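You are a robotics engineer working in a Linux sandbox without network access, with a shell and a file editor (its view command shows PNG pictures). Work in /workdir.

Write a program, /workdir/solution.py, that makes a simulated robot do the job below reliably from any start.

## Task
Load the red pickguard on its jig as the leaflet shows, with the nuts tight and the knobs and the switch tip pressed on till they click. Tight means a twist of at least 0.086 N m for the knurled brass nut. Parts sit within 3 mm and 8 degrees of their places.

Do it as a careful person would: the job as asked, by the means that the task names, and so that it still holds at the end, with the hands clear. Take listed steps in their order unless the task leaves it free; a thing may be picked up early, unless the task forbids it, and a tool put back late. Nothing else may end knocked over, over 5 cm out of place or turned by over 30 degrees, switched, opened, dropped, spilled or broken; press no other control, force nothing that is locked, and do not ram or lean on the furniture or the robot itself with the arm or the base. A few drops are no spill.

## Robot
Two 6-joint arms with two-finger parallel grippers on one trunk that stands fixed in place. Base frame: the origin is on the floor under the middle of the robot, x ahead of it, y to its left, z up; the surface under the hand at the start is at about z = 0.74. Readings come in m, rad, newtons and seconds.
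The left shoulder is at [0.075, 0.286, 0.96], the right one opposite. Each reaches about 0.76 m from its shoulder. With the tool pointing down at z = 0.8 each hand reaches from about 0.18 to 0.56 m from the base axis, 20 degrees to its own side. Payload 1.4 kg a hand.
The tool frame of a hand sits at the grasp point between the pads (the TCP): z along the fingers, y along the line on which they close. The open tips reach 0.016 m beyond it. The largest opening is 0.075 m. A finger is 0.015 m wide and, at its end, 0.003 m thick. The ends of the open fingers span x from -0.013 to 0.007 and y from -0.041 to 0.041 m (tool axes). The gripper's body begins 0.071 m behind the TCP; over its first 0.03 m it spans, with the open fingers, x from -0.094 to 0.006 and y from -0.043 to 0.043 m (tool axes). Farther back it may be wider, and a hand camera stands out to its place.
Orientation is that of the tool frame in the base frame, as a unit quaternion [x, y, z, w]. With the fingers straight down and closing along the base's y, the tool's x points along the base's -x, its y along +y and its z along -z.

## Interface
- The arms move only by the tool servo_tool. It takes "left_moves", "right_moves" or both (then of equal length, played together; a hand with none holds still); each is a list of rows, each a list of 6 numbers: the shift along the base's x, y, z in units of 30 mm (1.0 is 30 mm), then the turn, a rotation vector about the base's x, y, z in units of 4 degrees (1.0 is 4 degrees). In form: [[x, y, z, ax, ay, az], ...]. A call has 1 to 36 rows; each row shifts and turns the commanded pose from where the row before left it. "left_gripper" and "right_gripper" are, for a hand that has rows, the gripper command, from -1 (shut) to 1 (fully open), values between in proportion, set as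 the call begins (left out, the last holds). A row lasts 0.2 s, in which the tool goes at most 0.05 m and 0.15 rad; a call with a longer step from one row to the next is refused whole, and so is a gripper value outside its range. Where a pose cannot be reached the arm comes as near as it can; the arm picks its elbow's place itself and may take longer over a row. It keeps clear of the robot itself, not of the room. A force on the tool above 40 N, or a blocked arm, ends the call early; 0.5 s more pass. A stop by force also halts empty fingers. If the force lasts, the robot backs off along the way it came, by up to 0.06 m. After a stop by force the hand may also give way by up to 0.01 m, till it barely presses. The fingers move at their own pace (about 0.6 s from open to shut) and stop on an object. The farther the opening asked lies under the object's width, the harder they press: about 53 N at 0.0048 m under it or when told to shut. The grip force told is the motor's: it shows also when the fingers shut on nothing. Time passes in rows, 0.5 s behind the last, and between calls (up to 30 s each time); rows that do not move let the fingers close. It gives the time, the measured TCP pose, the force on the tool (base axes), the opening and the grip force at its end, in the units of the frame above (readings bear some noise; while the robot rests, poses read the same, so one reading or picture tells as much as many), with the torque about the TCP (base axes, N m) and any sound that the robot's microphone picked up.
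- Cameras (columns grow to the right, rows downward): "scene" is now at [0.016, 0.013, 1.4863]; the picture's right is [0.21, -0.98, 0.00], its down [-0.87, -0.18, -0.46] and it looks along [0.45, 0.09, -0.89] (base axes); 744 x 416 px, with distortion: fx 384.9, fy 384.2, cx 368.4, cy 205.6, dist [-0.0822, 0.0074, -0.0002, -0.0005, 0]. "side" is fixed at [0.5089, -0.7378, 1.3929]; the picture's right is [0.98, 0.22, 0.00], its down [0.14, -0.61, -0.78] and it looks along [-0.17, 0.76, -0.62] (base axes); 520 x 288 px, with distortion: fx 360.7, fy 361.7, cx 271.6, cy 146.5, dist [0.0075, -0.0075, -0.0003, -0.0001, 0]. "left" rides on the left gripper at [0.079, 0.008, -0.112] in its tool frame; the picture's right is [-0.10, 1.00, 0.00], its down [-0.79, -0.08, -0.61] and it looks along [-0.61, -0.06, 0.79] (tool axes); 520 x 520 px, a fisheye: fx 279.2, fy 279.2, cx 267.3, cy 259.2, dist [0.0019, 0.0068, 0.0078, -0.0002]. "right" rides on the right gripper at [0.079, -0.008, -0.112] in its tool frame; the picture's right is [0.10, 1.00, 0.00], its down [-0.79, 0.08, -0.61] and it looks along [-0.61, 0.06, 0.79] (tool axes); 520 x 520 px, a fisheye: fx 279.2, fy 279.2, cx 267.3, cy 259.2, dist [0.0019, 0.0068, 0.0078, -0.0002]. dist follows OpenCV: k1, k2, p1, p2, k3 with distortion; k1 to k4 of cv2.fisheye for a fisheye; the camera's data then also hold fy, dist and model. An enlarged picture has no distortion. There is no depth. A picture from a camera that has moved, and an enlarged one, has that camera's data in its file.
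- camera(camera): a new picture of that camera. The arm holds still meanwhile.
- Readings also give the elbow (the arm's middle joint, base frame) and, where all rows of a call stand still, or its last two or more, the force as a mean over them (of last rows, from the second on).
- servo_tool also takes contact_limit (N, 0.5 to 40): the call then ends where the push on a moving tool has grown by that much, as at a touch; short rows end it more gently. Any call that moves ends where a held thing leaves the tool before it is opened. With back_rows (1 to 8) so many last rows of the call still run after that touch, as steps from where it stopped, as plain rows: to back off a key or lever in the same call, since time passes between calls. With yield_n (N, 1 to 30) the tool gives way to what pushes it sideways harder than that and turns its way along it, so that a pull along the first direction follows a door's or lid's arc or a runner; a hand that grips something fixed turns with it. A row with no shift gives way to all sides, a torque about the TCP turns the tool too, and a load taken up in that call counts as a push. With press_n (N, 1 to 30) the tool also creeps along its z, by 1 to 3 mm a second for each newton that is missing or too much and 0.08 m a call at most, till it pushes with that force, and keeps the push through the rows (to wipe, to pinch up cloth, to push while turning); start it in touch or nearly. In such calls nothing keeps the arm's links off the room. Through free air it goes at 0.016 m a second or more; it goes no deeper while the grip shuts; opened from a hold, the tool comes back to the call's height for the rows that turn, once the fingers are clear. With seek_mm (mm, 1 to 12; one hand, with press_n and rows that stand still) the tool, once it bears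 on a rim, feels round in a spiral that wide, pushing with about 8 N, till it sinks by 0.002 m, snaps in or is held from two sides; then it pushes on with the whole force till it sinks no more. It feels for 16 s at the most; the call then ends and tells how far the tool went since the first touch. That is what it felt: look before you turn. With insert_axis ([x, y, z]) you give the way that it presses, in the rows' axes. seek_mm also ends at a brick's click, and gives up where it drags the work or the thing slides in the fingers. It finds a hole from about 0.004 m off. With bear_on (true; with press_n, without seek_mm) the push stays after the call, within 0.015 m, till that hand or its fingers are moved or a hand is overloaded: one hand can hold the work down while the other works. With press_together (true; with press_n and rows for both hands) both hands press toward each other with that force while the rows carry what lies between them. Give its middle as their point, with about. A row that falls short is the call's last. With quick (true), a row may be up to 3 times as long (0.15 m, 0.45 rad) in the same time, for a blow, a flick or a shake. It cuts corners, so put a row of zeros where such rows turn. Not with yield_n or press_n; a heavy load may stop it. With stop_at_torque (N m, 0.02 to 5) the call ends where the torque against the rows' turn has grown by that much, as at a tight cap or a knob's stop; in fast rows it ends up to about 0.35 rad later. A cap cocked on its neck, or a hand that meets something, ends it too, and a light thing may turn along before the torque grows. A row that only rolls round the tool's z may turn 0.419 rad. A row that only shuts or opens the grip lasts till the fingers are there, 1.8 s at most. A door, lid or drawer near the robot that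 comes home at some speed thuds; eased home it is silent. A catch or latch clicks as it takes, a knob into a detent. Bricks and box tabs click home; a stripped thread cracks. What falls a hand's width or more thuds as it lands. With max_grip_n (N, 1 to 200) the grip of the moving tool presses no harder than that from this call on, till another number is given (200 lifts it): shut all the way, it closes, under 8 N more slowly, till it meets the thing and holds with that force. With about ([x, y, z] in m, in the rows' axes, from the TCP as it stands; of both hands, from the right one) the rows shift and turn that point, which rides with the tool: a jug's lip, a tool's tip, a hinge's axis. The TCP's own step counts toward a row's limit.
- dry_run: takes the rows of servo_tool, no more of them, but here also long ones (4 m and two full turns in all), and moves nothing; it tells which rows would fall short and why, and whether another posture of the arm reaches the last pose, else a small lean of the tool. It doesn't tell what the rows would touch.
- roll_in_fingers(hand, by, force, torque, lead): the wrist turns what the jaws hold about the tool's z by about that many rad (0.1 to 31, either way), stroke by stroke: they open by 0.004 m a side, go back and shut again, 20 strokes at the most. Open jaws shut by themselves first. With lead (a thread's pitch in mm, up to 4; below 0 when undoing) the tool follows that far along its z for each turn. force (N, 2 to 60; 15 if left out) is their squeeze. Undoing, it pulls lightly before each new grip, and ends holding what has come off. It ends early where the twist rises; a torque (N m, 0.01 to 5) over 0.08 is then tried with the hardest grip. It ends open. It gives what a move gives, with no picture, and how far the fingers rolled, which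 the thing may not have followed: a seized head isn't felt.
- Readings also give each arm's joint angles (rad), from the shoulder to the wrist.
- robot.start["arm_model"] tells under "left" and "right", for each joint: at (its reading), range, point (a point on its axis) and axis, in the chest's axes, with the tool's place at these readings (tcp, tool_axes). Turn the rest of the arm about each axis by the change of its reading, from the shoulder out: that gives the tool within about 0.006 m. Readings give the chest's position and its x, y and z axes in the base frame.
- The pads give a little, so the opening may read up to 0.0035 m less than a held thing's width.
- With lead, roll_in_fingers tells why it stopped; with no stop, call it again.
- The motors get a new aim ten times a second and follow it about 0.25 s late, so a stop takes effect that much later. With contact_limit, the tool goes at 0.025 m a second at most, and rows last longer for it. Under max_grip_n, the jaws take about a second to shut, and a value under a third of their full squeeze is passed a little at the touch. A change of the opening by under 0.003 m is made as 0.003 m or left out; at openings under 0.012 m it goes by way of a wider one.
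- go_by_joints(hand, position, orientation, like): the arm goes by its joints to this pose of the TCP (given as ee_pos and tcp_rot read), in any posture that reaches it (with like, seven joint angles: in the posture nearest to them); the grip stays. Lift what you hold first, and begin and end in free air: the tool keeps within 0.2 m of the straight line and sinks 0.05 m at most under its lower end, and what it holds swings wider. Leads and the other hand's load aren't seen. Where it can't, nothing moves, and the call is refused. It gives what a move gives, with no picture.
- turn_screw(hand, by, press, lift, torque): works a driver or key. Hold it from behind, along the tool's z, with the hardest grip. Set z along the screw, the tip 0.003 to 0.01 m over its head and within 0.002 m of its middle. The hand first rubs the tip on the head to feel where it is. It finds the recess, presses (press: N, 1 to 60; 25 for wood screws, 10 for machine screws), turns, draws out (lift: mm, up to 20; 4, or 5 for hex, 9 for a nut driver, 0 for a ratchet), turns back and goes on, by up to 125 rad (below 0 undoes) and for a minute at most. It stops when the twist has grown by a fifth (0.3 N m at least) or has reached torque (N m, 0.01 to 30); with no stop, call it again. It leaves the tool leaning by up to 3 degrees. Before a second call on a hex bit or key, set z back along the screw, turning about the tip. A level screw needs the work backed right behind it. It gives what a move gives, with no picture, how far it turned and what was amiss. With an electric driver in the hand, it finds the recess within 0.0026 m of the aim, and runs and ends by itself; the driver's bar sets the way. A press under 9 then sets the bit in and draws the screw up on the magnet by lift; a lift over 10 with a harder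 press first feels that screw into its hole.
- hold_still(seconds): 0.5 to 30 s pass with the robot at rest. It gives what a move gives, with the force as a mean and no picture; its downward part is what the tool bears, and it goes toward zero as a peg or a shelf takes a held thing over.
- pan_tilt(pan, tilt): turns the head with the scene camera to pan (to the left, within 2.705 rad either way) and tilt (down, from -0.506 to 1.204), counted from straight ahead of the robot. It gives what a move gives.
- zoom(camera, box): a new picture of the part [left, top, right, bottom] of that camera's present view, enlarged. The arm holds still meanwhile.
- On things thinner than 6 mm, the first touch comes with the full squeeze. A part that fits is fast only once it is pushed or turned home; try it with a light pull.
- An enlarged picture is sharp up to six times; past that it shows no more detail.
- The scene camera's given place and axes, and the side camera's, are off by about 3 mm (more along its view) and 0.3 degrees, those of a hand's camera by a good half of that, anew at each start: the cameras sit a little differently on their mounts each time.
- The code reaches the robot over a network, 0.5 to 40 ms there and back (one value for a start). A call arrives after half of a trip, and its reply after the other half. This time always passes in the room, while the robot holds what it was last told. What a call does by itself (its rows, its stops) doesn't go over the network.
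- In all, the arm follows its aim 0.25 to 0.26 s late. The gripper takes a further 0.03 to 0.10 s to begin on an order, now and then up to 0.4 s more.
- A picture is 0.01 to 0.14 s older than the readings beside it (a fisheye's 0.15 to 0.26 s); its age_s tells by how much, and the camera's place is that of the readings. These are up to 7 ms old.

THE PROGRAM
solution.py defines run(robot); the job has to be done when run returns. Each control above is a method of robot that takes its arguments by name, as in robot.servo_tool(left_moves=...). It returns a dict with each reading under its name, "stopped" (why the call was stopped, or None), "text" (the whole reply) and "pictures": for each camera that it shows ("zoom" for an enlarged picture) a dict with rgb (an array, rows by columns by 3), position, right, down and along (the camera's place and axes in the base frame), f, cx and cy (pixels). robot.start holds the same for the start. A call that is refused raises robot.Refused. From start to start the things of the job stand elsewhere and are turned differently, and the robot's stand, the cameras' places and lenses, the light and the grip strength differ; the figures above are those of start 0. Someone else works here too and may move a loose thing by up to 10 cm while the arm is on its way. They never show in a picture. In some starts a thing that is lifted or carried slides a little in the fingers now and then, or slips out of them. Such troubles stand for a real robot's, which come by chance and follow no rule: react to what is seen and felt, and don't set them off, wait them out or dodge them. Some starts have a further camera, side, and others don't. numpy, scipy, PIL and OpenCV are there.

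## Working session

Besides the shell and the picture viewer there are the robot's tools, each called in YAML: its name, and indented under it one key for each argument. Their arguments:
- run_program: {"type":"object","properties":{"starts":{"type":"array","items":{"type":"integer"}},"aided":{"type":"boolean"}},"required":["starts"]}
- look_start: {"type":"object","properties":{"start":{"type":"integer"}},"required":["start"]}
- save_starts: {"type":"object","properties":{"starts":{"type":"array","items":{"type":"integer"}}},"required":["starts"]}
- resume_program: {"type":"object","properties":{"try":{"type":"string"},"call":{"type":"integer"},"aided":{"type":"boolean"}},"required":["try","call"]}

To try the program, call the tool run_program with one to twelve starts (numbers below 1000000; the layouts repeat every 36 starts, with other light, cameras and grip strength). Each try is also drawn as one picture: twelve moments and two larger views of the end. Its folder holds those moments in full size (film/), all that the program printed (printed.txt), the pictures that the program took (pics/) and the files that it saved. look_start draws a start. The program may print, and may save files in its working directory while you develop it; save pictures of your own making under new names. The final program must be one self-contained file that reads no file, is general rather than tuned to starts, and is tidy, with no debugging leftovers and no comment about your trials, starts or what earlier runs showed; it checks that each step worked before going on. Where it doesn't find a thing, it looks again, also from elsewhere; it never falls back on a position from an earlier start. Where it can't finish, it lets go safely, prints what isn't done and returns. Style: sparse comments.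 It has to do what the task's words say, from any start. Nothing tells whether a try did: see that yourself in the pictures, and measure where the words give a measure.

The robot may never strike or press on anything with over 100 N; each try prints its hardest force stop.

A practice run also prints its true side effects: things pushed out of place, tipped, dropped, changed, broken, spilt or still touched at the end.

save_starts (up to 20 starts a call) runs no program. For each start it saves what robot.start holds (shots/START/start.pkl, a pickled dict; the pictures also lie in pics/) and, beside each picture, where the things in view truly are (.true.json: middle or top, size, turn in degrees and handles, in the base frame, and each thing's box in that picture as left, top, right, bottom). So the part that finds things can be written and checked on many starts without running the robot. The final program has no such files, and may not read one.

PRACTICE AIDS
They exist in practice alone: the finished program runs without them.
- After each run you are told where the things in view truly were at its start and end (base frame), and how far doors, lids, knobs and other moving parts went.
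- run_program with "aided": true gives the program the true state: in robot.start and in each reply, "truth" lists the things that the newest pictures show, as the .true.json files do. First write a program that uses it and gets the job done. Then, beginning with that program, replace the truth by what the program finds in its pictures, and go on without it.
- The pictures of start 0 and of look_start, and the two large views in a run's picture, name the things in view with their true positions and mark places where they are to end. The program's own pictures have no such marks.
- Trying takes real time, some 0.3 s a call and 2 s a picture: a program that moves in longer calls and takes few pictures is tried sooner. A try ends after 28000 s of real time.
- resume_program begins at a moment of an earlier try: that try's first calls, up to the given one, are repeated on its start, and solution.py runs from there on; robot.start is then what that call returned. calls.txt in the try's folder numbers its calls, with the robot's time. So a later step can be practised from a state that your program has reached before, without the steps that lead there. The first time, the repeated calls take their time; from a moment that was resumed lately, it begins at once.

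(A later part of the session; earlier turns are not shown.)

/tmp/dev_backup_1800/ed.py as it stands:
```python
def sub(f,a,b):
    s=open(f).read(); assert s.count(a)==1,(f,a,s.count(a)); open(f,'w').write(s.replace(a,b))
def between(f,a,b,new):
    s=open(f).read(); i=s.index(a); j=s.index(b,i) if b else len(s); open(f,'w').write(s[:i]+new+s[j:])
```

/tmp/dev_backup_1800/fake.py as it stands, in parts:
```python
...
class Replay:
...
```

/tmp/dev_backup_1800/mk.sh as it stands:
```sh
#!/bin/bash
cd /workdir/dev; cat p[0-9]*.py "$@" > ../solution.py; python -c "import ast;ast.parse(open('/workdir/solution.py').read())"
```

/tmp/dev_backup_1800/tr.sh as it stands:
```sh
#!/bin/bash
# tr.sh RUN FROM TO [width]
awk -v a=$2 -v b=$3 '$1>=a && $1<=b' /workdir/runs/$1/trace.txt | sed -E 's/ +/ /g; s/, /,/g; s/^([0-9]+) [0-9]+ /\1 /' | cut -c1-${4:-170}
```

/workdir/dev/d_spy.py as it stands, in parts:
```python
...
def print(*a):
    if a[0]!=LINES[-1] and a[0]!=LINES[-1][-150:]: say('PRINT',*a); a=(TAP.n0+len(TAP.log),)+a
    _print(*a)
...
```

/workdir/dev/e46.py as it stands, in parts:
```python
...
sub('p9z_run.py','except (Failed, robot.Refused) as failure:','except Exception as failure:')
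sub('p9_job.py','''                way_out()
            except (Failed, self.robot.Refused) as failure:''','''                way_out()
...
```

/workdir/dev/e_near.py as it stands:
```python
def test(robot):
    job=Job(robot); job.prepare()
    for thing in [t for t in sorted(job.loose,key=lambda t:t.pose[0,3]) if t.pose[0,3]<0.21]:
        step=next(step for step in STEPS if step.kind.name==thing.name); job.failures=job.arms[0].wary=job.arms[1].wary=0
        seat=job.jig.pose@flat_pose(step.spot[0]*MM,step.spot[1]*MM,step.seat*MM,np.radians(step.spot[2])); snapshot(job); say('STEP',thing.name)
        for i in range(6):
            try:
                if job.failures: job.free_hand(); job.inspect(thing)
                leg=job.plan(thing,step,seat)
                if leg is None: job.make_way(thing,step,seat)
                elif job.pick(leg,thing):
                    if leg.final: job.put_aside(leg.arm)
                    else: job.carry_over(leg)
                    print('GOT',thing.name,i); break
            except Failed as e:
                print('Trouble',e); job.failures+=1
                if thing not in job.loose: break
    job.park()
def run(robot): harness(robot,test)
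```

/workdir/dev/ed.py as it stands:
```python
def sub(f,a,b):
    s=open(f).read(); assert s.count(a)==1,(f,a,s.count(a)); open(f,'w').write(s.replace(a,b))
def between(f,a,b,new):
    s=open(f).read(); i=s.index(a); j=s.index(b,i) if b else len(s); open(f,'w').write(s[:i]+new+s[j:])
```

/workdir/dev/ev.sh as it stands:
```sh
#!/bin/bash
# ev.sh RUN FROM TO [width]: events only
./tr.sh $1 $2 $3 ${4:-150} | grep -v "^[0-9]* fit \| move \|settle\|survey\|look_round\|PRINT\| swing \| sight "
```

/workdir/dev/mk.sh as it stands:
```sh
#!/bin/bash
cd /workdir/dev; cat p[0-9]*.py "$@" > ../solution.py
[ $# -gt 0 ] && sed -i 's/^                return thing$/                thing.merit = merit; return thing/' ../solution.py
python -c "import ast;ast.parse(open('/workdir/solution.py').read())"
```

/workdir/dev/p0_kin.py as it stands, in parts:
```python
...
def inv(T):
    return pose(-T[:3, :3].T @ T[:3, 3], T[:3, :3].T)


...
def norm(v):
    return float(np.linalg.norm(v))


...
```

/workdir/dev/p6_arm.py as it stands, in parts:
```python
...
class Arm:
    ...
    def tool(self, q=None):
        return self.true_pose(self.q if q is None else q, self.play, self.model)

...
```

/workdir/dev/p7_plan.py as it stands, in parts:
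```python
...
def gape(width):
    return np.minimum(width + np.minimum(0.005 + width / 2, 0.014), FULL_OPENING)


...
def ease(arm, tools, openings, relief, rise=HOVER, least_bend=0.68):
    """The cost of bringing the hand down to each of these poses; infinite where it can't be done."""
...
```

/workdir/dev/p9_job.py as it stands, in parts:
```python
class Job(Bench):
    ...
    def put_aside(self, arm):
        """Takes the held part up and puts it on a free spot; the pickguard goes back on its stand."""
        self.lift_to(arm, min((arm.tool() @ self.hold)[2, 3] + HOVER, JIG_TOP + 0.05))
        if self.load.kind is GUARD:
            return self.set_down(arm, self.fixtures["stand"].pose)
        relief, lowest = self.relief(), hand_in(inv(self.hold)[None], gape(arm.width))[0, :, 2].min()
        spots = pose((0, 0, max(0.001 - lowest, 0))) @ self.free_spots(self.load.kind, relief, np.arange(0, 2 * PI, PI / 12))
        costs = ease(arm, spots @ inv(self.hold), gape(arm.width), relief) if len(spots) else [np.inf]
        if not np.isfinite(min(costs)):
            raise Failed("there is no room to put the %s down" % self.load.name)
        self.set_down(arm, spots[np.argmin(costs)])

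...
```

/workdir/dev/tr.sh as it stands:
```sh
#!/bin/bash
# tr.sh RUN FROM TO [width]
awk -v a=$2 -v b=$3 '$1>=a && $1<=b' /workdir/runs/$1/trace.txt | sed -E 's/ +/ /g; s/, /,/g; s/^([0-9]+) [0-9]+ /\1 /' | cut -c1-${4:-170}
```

run_program:
  starts: [36,72,108,144,180,41]

```text
start 36: the program ran to its end; ended at 355 s after 184 calls; force stops 0; side effects: none; picture: runs/043_start36/film.png
truly, at the start (base frame, m): red pickguard middle [0.336, 0.334, 0.763], turned -89.0 degrees; bare single coil middle [0.489, -0.122, 0.749], turned -69.0 degrees; cream coil cover middle [0.674, -0.242, 0.749], turned 7.0 degrees; new potentiometer middle [0.387, -0.071, 0.758], turned 92.0 degrees; bare single coil middle [0.433, -0.094, 0.749], turned -97.0 degrees; cream coil cover middle [0.468, -0.241, 0.749], turned -102.0 degrees; new potentiometer middle [0.18, -0.272, 0.758], turned -175.0 degrees; bare single coil middle [0.295, -0.294, 0.749], turned 91.0 degrees; cream coil cover middle [0.355, -0.145, 0.749], turned -92.0 degrees; new potentiometer middle [0.402, -0.261, 0.758], turned -156.0 degrees; green blade switch middle [0.195, 0.403, 0.763], turned -89.0 degrees; knurled brass nut middle [0.251, -0.253, 0.742], turned -164.0 degrees; chrome dome knob middle [0.316, -0.182, 0.749], turned -19.0 degrees; knurled brass nut middle [0.194, -0.032, 0.742], turned 162.0 degrees; chrome dome knob middle [0.25, -0.186, 0.749], turned -86.0 degrees; knurled brass nut middle [0.17, -0.149, 0.742], turned 170.0 degrees
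truly, at the end (base frame, m): red pickguard middle [0.336, 0.334, 0.763], turned -89.0 degrees; bare single coil middle [0.489, -0.122, 0.749], turned -69.0 degrees; cream coil cover middle [0.674, -0.242, 0.749], turned 7.0 degrees; new potentiometer middle [0.387, -0.071, 0.758], turned 92.0 degrees; bare single coil middle [0.433, -0.094, 0.749], turned -97.0 degrees; cream coil cover middle [0.468, -0.241, 0.749], turned -102.0 degrees; new potentiometer middle [0.538, -0.268, 0.758], turned -121.0 degrees; bare single coil middle [0.295, -0.294, 0.749], turned 91.0 degrees; cream coil cover middle [0.355, -0.145, 0.749], turned -92.0 degrees; new potentiometer middle [0.402, -0.261, 0.758], turned -156.0 degrees; green blade switch middle [0.321, -0.075, 0.763], turned -30.0 degrees; knurled brass nut middle [0.251, -0.253, 0.742], turned -164.0 degrees; chrome dome knob middle [0.316, -0.182, 0.749], turned -19.0 degrees; knurled brass nut middle [0.407, -0.194, 0.742], turned 162.0 degrees; chrome dome knob middle [0.326, -0.121, 0.749], turned -70.0 degrees; knurled brass nut middle [0.282, -0.115, 0.742], turned 173.0 degrees
115 GOT nut 0
134 GOT pot 0
160 GOT switch 0
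183 GOT nut 0
184 355 real 295 cpu 50

start 72: the program ran to its end; ended at 498 s after 226 calls; force stops 0; side effects: none; picture: runs/043_start72/film.png
truly, at the start (base frame, m): red pickguard middle [0.335, 0.334, 0.763], turned -89.0 degrees; bare single coil middle [0.489, -0.122, 0.749], turned -69.0 degrees; cream coil cover middle [0.674, -0.242, 0.749], turned 7.0 degrees; new potentiometer middle [0.387, -0.071, 0.758], turned 92.0 degrees; bare single coil middle [0.433, -0.094, 0.749], turned -97.0 degrees; cream coil cover middle [0.468, -0.241, 0.749], turned -102.0 degrees; new potentiometer middle [0.18, -0.272, 0.758], turned -175.0 degrees; bare single coil middle [0.295, -0.294, 0.749], turned 91.0 degrees; cream coil cover middle [0.355, -0.145, 0.749], turned -92.0 degrees; new potentiometer middle [0.402, -0.261, 0.758], turned -156.0 degrees; green blade switch middle [0.195, 0.403, 0.763], turned -89.0 degrees; knurled brass nut middle [0.251, -0.253, 0.742], turned -164.0 degrees; chrome dome knob middle [0.316, -0.182, 0.749], turned -19.0 degrees; knurled brass nut middle [0.194, -0.032, 0.742], turned 162.0 degrees; chrome dome knob middle [0.25, -0.185, 0.749], turned -86.0 degrees; knurled brass nut middle [0.17, -0.149, 0.742], turned 170.0 degrees
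truly, at the end (base frame, m): red pickguard middle [0.335, 0.334, 0.763], turned -89.0 degrees; bare single coil middle [0.489, -0.122, 0.749], turned -69.0 degrees; cream coil cover middle [0.674, -0.242, 0.749], turned 7.0 degrees; new potentiometer middle [0.387, -0.071, 0.758], turned 92.0 degrees; bare single coil middle [0.433, -0.094, 0.749], turned -97.0 degrees; cream coil cover middle [0.468, -0.241, 0.749], turned -102.0 degrees; new potentiometer middle [0.541, -0.269, 0.758], turned -57.0 degrees; bare single coil middle [0.295, -0.294, 0.749], turned 91.0 degrees; cream coil cover middle [0.355, -0.145, 0.749], turned -92.0 degrees; new potentiometer middle [0.402, -0.261, 0.758], turned -156.0 degrees; green blade switch middle [0.526, 0.364, 0.763], turned -90.0 degrees; knurled brass nut middle [0.251, -0.253, 0.742], turned -164.0 degrees; chrome dome knob middle [0.316, -0.182, 0.749], turned -19.0 degrees; knurled brass nut middle [0.41, -0.193, 0.742], turned 161.0 degrees; chrome dome knob middle [0.25, -0.185, 0.749], turned -86.0 degrees; knurled brass nut middle [0.283, -0.115, 0.742], turned 179.0 degrees
131 GOT nut 1
149 GOT pot 0
177 GOT switch 0
225 GOT nut 1
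226 498 real 390 cpu 112

start 108: the program ran to its end; ended at 334 s after 172 calls; force stops 0; side effects: none; picture: runs/043_start108/film.png
truly, at the start (base frame, m): red pickguard middle [0.336, 0.334, 0.763], turned -89.0 degrees; bare single coil middle [0.489, -0.122, 0.749], turned -69.0 degrees; cream coil cover middle [0.674, -0.242, 0.749], turned 7.0 degrees; new potentiometer middle [0.387, -0.071, 0.758], turned 92.0 degrees; bare single coil middle [0.433, -0.094, 0.749], turned -97.0 degrees; cream coil cover middle [0.468, -0.241, 0.749], turned -102.0 degrees; new potentiometer middle [0.18, -0.272, 0.758], turned -175.0 degrees; bare single coil middle [0.295, -0.294, 0.749], turned 91.0 degrees; cream coil cover middle [0.355, -0.145, 0.749], turned -92.0 degrees; new potentiometer middle [0.402, -0.261, 0.758], turned -156.0 degrees; green blade switch middle [0.195, 0.403, 0.763], turned -89.0 degrees; knurled brass nut middle [0.251, -0.253, 0.742], turned -164.0 degrees; chrome dome knob middle [0.316, -0.182, 0.749], turned -19.0 degrees; knurled brass nut middle [0.194, -0.032, 0.742], turned 162.0 degrees; chrome dome knob middle [0.25, -0.186, 0.749], turned -86.0 degrees; knurled brass nut middle [0.17, -0.149, 0.742], turned 170.0 degrees
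truly, at the end (base frame, m): red pickguard middle [0.336, 0.334, 0.763], turned -89.0 degrees; bare single coil middle [0.489, -0.122, 0.749], turned -69.0 degrees; cream coil cover middle [0.674, -0.242, 0.749], turned 7.0 degrees; new potentiometer middle [0.387, -0.071, 0.758], turned 92.0 degrees; bare single coil middle [0.433, -0.094, 0.749], turned -97.0 degrees; cream coil cover middle [0.468, -0.241, 0.749], turned -102.0 degrees; new potentiometer middle [0.538, -0.268, 0.758], turned -120.0 degrees; bare single coil middle [0.295, -0.294, 0.749], turned 91.0 degrees; cream coil cover middle [0.355, -0.145, 0.749], turned -92.0 degrees; new potentiometer middle [0.402, -0.261, 0.758], turned -156.0 degrees; green blade switch middle [0.323, -0.075, 0.763], turned -30.0 degrees; knurled brass nut middle [0.251, -0.253, 0.742], turned -164.0 degrees; chrome dome knob middle [0.316, -0.182, 0.749], turned -19.0 degrees; knurled brass nut middle [0.268, -0.223, 0.742], turned -167.0 degrees; chrome dome knob middle [0.25, -0.186, 0.749], turned -86.0 degrees; knurled brass nut middle [0.281, -0.115, 0.742], turned 171.0 degrees
106 GOT nut 0
127 GOT pot 0
146 GOT nut 0
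170 GOT switch 0
172 334 real 262 cpu 50

start 144: the program ran to its end; ended at 414 s after 212 calls; force stops 0; side effects: guard nut1 is still touched; picture: runs/043_start144/film.png
truly, at the start (base frame, m): red pickguard middle [0.336, 0.334, 0.763], turned -89.0 degrees; bare single coil middle [0.489, -0.122, 0.749], turned -69.0 degrees; cream coil cover middle [0.674, -0.242, 0.749], turned 7.0 degrees; new potentiometer middle [0.387, -0.071, 0.758], turned 92.0 degrees; bare single coil middle [0.433, -0.094, 0.749], turned -97.0 degrees; cream coil cover middle [0.468, -0.241, 0.749], turned -102.0 degrees; new potentiometer middle [0.18, -0.272, 0.758], turned -175.0 degrees; bare single coil middle [0.295, -0.294, 0.749], turned 91.0 degrees; cream coil cover middle [0.355, -0.145, 0.749], turned -92.0 degrees; new potentiometer middle [0.402, -0.261, 0.758], turned -156.0 degrees; green blade switch middle [0.195, 0.403, 0.763], turned -89.0 degrees; knurled brass nut middle [0.251, -0.253, 0.742], turned -164.0 degrees; chrome dome knob middle [0.316, -0.182, 0.749], turned -19.0 degrees; knurled brass nut middle [0.194, -0.032, 0.742], turned 162.0 degrees; chrome dome knob middle [0.25, -0.186, 0.749], turned -86.0 degrees; knurled brass nut middle [0.17, -0.149, 0.742], turned 170.0 degrees
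truly, at the end (base frame, m): red pickguard middle [0.336, 0.334, 0.763], turned -89.0 degrees; bare single coil middle [0.489, -0.122, 0.749], turned -69.0 degrees; cream coil cover middle [0.674, -0.242, 0.749], turned 7.0 degrees; new potentiometer middle [0.387, -0.071, 0.758], turned 92.0 degrees; bare single coil middle [0.433, -0.094, 0.749], turned -97.0 degrees; cream coil cover middle [0.468, -0.241, 0.749], turned -102.0 degrees; new potentiometer middle [0.542, -0.268, 0.758], turned -60.0 degrees; bare single coil middle [0.295, -0.294, 0.749], turned 91.0 degrees; cream coil cover middle [0.418, -0.193, 0.749], turned -105.0 degrees; new potentiometer middle [0.402, -0.261, 0.758], turned -156.0 degrees; green blade switch middle [0.522, 0.365, 0.763], turned -90.0 degrees; knurled brass nut middle [0.251, -0.253, 0.742], turned -164.0 degrees; chrome dome knob middle [0.316, -0.182, 0.749], turned -19.0 degrees; knurled brass nut middle [-0.039, -0.569, 0.969], turned 90.0 degrees; chrome dome knob middle [0.25, -0.186, 0.749], turned -86.0 degrees; knurled brass nut middle [0.281, -0.116, 0.742], turned 178.0 degrees
104 GOT nut 0
128 GOT pot 0
152 GOT switch 0
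191 Trouble the right arm was stopped
196 Trouble the right arm was stopped
201 Trouble the right arm was stopped
206 Trouble the right arm was stopped
211 Trouble the right arm was stopped
212 414 real 340 cpu 69

start 180: the program ran to its end; ended at 339 s after 174 calls; force stops 0; side effects: none; picture: runs/043_start180/film.png
truly, at the start (base frame, m): red pickguard middle [0.336, 0.334, 0.763], turned -89.0 degrees; bare single coil middle [0.489, -0.122, 0.749], turned -69.0 degrees; cream coil cover middle [0.674, -0.242, 0.749], turned 7.0 degrees; new potentiometer middle [0.387, -0.071, 0.758], turned 92.0 degrees; bare single coil middle [0.433, -0.094, 0.749], turned -97.0 degrees; cream coil cover middle [0.468, -0.241, 0.749], turned -102.0 degrees; new potentiometer middle [0.18, -0.272, 0.758], turned -175.0 degrees; bare single coil middle [0.295, -0.294, 0.749], turned 91.0 degrees; cream coil cover middle [0.355, -0.145, 0.749], turned -92.0 degrees; new potentiometer middle [0.402, -0.261, 0.758], turned -156.0 degrees; green blade switch middle [0.195, 0.403, 0.763], turned -89.0 degrees; knurled brass nut middle [0.251, -0.253, 0.742], turned -164.0 degrees; chrome dome knob middle [0.316, -0.182, 0.749], turned -19.0 degrees; knurled brass nut middle [0.194, -0.032, 0.742], turned 162.0 degrees; chrome dome knob middle [0.25, -0.186, 0.749], turned -86.0 degrees; knurled brass nut middle [0.17, -0.149, 0.742], turned 170.0 degrees
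truly, at the end (base frame, m): red pickguard middle [0.336, 0.334, 0.763], turned -89.0 degrees; bare single coil middle [0.489, -0.122, 0.749], turned -69.0 degrees; cream coil cover middle [0.674, -0.242, 0.749], turned 7.0 degrees; new potentiometer middle [0.387, -0.071, 0.758], turned 92.0 degrees; bare single coil middle [0.433, -0.094, 0.749], turned -97.0 degrees; cream coil cover middle [0.468, -0.241, 0.749], turned -102.0 degrees; new potentiometer middle [0.535, -0.267, 0.758], turned -60.0 degrees; bare single coil middle [0.295, -0.294, 0.749], turned 91.0 degrees; cream coil cover middle [0.355, -0.145, 0.749], turned -92.0 degrees; new potentiometer middle [0.402, -0.261, 0.758], turned -156.0 degrees; green blade switch middle [0.484, 0.235, 0.763], turned -180.0 degrees; knurled brass nut middle [0.251, -0.253, 0.742], turned -164.0 degrees; chrome dome knob middle [0.316, -0.182, 0.749], turned -19.0 degrees; knurled brass nut middle [0.411, -0.194, 0.742], turned -93.0 degrees; chrome dome knob middle [0.25, -0.186, 0.749], turned -86.0 degrees; knurled brass nut middle [0.283, -0.115, 0.742], turned 180.0 degrees
104 GOT nut 0
124 GOT pot 0
150 GOT nut 0
173 GOT switch 0
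174 339 real 291 cpu 58

start 41: the program ran to its end; ended at 240 s after 125 calls; force stops 0; side effects: none; picture: runs/043_start41/film.png
truly, at the start (base frame, m): red pickguard middle [0.382, 0.466, 0.763], turned -92.0 degrees; bare single coil middle [0.463, -0.194, 0.749], turned 176.0 degrees; cream coil cover middle [0.472, -0.109, 0.749], turned -98.0 degrees; new potentiometer middle [0.491, -0.037, 0.758], turned 51.0 degrees; bare single coil middle [0.577, -0.126, 0.749], turned 144.0 degrees; cream coil cover middle [0.315, -0.019, 0.749], turned -173.0 degrees; new potentiometer middle [0.193, -0.162, 0.758], turned 85.0 degrees; bare single coil middle [0.367, 0.048, 0.749], turned -2.0 degrees; cream coil cover middle [0.359, -0.176, 0.749], turned -118.0 degrees; new potentiometer middle [0.404, -0.009, 0.758], turned 61.0 degrees; green blade switch middle [0.174, 0.515, 0.763], turned 43.0 degrees; knurled brass nut middle [0.428, -0.134, 0.742], turned 12.0 degrees; chrome dome knob middle [0.248, -0.18, 0.749], turned 65.0 degrees; knurled brass nut middle [0.284, 0.037, 0.742], turned 142.0 degrees; chrome dome knob middle [0.571, -0.045, 0.749], turned -32.0 degrees; knurled brass nut middle [0.261, -0.082, 0.742], turned 155.0 degrees
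truly, at the end (base frame, m): red pickguard middle [0.382, 0.466, 0.763], turned -92.0 degrees; bare single coil middle [0.463, -0.194, 0.749], turned 176.0 degrees; cream coil cover middle [0.472, -0.109, 0.749], turned -98.0 degrees; new potentiometer middle [0.491, -0.037, 0.758], turned 51.0 degrees; bare single coil middle [0.577, -0.126, 0.749], turned 144.0 degrees; cream coil cover middle [0.315, -0.019, 0.749], turned -173.0 degrees; new potentiometer middle [0.321, -0.103, 0.758], turned 107.0 degrees; bare single coil middle [0.367, 0.048, 0.749], turned -2.0 degrees; cream coil cover middle [0.359, -0.176, 0.749], turned -118.0 degrees; new potentiometer middle [0.404, -0.009, 0.758], turned 61.0 degrees; green blade switch middle [0.213, 0.495, 0.763], turned 0.0 degrees; knurled brass nut middle [0.428, -0.134, 0.742], turned 12.0 degrees; chrome dome knob middle [0.248, -0.18, 0.749], turned 65.0 degrees; knurled brass nut middle [0.284, 0.037, 0.742], turned 142.0 degrees; chrome dome knob middle [0.571, -0.045, 0.749], turned -32.0 degrees; knurled brass nut middle [0.261, -0.082, 0.742], turned 155.0 degrees
100 GOT switch 0
123 GOT pot 0
125 240 real 205 cpu 36
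```

```bash
cd /workdir/dev; ./tr.sh 043_start144 153 200 200 | grep -v " fit " | head -50; python - <<'E'
from fake import *
R=Replay('043_start144')
for c in range(186,198):
    n,k,r=R.d['log'][c-1]
    print(c,n,len(k.get('right_moves',[])),r.get('stopped'),[x for x in r if 'reach' in x],np.round(r.get('right_ee_pos',[0]),4),r.get('right_ft_force'),r.get('right_joint angles'))
print(R.d['log'][190][2]['text'][:600])
E
```

```text
154 grip (1) 23.0
157 move (1) [-0.6,0.7,-2.0] [0.4,0.3,0.0]
158 settle (1) err 0.9 at [-0.6,0.6,-1.5] [0.4,0.3,0.0]
159 move (1) [-1.0,1.9,-2.1] [0.5,0.4,0.1]
162 settle (3) err 0.5 at [-0.0,0.5,-0.8] [0.1,0.1,0.0]
164 grip (1) 11.5
165 grip (1) 11.2
166 move (1) [-0.1,-0.4,-1.5] [0.1,0.1,-0.1]
167 see_held sup 0.64 n 89 [-1.1,-0.0,-0.5] [0.2,-1.8,0.0]
170 move (1) [-1.8,0.1,-2.0] [-0.0,0.6,0.1]
173 grip (1) 22.1
174 move (1) [-0.6,-0.2,-0.1] [-0.1,0.1,0.0]
174 carry_over (7) CARRIED
174 PICK nut right [189.8,-32.7,740.0] w 15.0 lean -22 via [408.5,-195.0]
181 move (1) [-1.1,-0.9,-0.2] [-0.2,0.2,-0.1]
181 settle (0) err 1.4 at [-1.1,-0.9,-0.2] [-0.2,0.2,-0.1]
182 move (1) [-1.2,-1.0,-0.2] [-0.3,0.3,-0.2]
183 settle (1) err 0.8 at [-0.8,-0.2,-0.3] [-0.2,0.1,-0.2]
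185 grip (1) 15.4
186 grip (1) 14.7
187 move (1) [0.1,0.3,-0.1] [-0.2,-0.1,0.1]
188 see_held sup 0.66 n 52 [3.2,-0.1,-3.5] [-0.0,-0.5,-0.0]
191 PRINT Trouble the right arm was stopped
193 move (1) [-0.5,0.2,-0.7] [-0.0,0.2,0.0]
196 PRINT Trouble the right arm was stopped
198 move (1) [0.1,-0.1,-0.4] [-0.1,0.1,0.0]
186 servo_tool 1 None [] [ 0.1941 -0.0324  0.764 ] [1.2, 0.7, -0.3] [0.735, 0.6, 0.0, 2.185, 0.463, 1.138, 1.344]
187 servo_tool 6 None [] [ 0.2046 -0.0387  0.7923] [0.4, 0.3, -0.3] [0.698, 0.52, 0.0, 2.154, 0.586, 1.145, 1.309]
188 zoom 0 None [] [0] None None
189 go_by_joints 0 None [] [ 0.2043 -0.0386  0.7922] [0.2, 0.5, 0.3] [0.698, 0.52, 0.0, 2.154, 0.586, 1.145, 1.309]
190 servo_tool 26 None [] [ 0.4148 -0.1972  0.7829] [-0.3, -0.5, 0.0] [0.079, 1.018, 0.0, 1.269, 1.194, 1.272, 0.667]
191 servo_tool 5 None [] [ 0.4155 -0.1949  0.7781] [-0.9, -1.2, 7.7] [0.077, 1.042, 0.0, 1.25, 1.201, 1.257, 0.665]
192 go_by_joints 0 None [] [ 0.414  -0.1951  0.7801] [0.3, -0.8, 0.2] [0.077, 1.04, 0.0, 1.248, 1.211, 1.255, 0.665]
193 servo_tool 6 None [] [ 0.414  -0.1959  0.8074] [0.1, 0.2, -1.0] [0.075, 0.99, 0.0, 1.23, 1.283, 1.258, 0.665]
194 go_by_joints 0 None [] [ 0.4139 -0.196   0.8073] [-0.6, -1.2, 0.0] [0.075, 0.991, 0.0, 1.229, 1.285, 1.258, 0.665]
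195 servo_tool 6 None [] [ 0.4152 -0.1971  0.7863] [-1.2, 0.2, 0.4] [0.079, 1.012, 0.0, 1.264, 1.204, 1.272, 0.668]
196 servo_tool 5 None [] [ 0.4152 -0.1956  0.7786] [-1.1, 0.0, 4.4] [0.075, 1.035, 0.0, 1.26, 1.19, 1.257, 0.667]
197 go_by_joints 0 None [] [ 0.4153 -0.1958  0.7801] [-0.7, 0.4, 0.4] [0.073, 1.033, 0.0, 1.258, 1.197, 1.253, 0.667]
time: 379.3
left_ee_pos: [-0.0313, 0.5646, 0.9937]
left_tcp_rot: [0.814, -0.581, 0.001, 0.0]
left_ft_force: [-0.3, 0.4, -0.3]
left_moment: [-0.02, 0.03, 0.01]
left_width: 0.0221
left_grip_force: 0.1
left_joint angles: [-1.904, 0.199, 0.0, 1.552, 1.393, 1.569, -0.003]
left_elbow: [0.036, 0.368, 1.2189]
right_ee_pos: [0.4155, -0.1949, 0.7781]
right_tcp_rot: [0.308, 0.923, 0.081, -0.216]
right_ft_force: [-0.9, -1.2, 7.7]
right_moment: [-0.07, -0.03, 0.01]
right_width: 0.0147
right_grip_force: 46.6
right_joint angles: [0.077, 1.042, 0.0, 1.25, 1.201, 1.257, 0.665]
right_elbow: [0.307, -0.2808, 1.0
```

```bash
cd /workdir/dev; ./ev.sh 043_start72 70 230 170 | grep -v "grip\|see_held\|at_rest" | head -40; python - <<'E'
from ed import *
sub('p9_job.py','''        costs = ease(arm, spots @ inv(self.hold), gape(arm.width), relief) if len(spots) else [np.inf]
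        if not np.isfinite(min(costs)):
''','''        # Something that has been moved may be in the way right under the hand.
        here = np.linalg.norm((spots - arm.tool() @ self.hold)[:, :2, 3], axis=1) < 0.04
        costs = ease(arm, spots @ inv(self.hold), gape(arm.width), relief) + 5 * here if len(spots) else [np.inf]
        if not np.isfinite(min(costs)):
''')
E
```

```text
72 calibrate (0) 0.56 [18,-5,6,-19,-43,-1,-8,1,0,-5,-17,3,1,-2,-1,-2,-2,1,0,1,1,10,13,0]
75 calibrate (0) 0.61 [17,-6,6,-18,-43,0,-8,1,-1,-4,-17,3,1,-2,-1,-1,-2,1,0,1,1,10,14,0]
75 find_fingers (0) [-1.1,1.6,1.8]
75 calibrate (0) 0.62 [17,-7,6,-17,-43,-2,-8,1,-1,-4,-17,3,1,-2,-2,-1,-2,-1,0,1,1,10,13,0]
95 STEP nut
103 bear True 3.0 [162.5,-165.5,742.5] [0.3,0.6,4.0]
104 bear True 3.0 [163.7,-158.8,742.2] [0.9,-2.9,3.3]
105 bear True 3.0 [165.1,-144.9,742.5] [0.4,0.6,2.5]
109 inspect (3) nut [165.1,-129.8,739.9] 0
109 slide (14) SLID
109 PICK nut right [165.1,-129.8,739.9] w 15.0 lean -12 via [275.5,-113.7]
131 inspect (3) nut [276.1,-114.8,740.2] -1
131 carry_over (10) CARRIED
131 STEP pot
131 PICK pot right [177.5,-272.5,740.0] w 9.5 lean -22 via [535.5,-263.7]
149 carry_over (7) CARRIED
149 STEP switch
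149 PICK switch left [185.2,403.1,740.0] w 50.0 lean -30 via [315.5,-73.7]
177 carry_over (8) CARRIED
177 STEP nut
177 PICK switch left [316.4,-74.9,740.0] w 12.0 lean -0 via [515.5,366.3]
202 carry_over (7) CARRIED
202 PICK nut right [185.5,-32.8,740.0] w 15.0 lean -22 via [405.5,-193.7]
225 inspect (3) nut [403.9,-192.4,739.6] -0
225 carry_over (10) CARRIED
226 real 390 cpu 112
```

```bash
cd /workdir/dev; ./mk.sh d_log.py d_spy.py d_main.py; (timeout 550 python -u smoke.py 1 2>&1 | tail -4 | cut -c1-300) & (timeout 550 python -u smoke.py 13 2>&1 | tail -4 | cut -c1-300); wait; mkdir -p bak; tar czf bak/r044.tgz p*.py
```

```text
== 13
coiL-12 coiR42 coiR55>!! (i)coiR22 covL32 covR-0> covL12 covR42>! (i)covL-0 potR12 potR-0 potR22 swiR12 picL22 nutR-0 nutR-0 nutR-0 knoR-0 knoR-0 knoR-0 (i)lyiL-0> lyiL-30 (i)swiL22 
sim 1590 cpu 55 calls 829

== 1
coiL12 coiR42 coiR32>!! (i)coiL-0 covL22 covL-0 covR-0> covL-0 potL-12 potR12 potR-0 swiL-0 picL22 nutL-12 nutR-0 nutR-0 knoR-12 knoR-0 knoR-0 (i)lyiL-0> lyiL-22 (i)swiR-22 
sim 1541 cpu 57 calls 801
```

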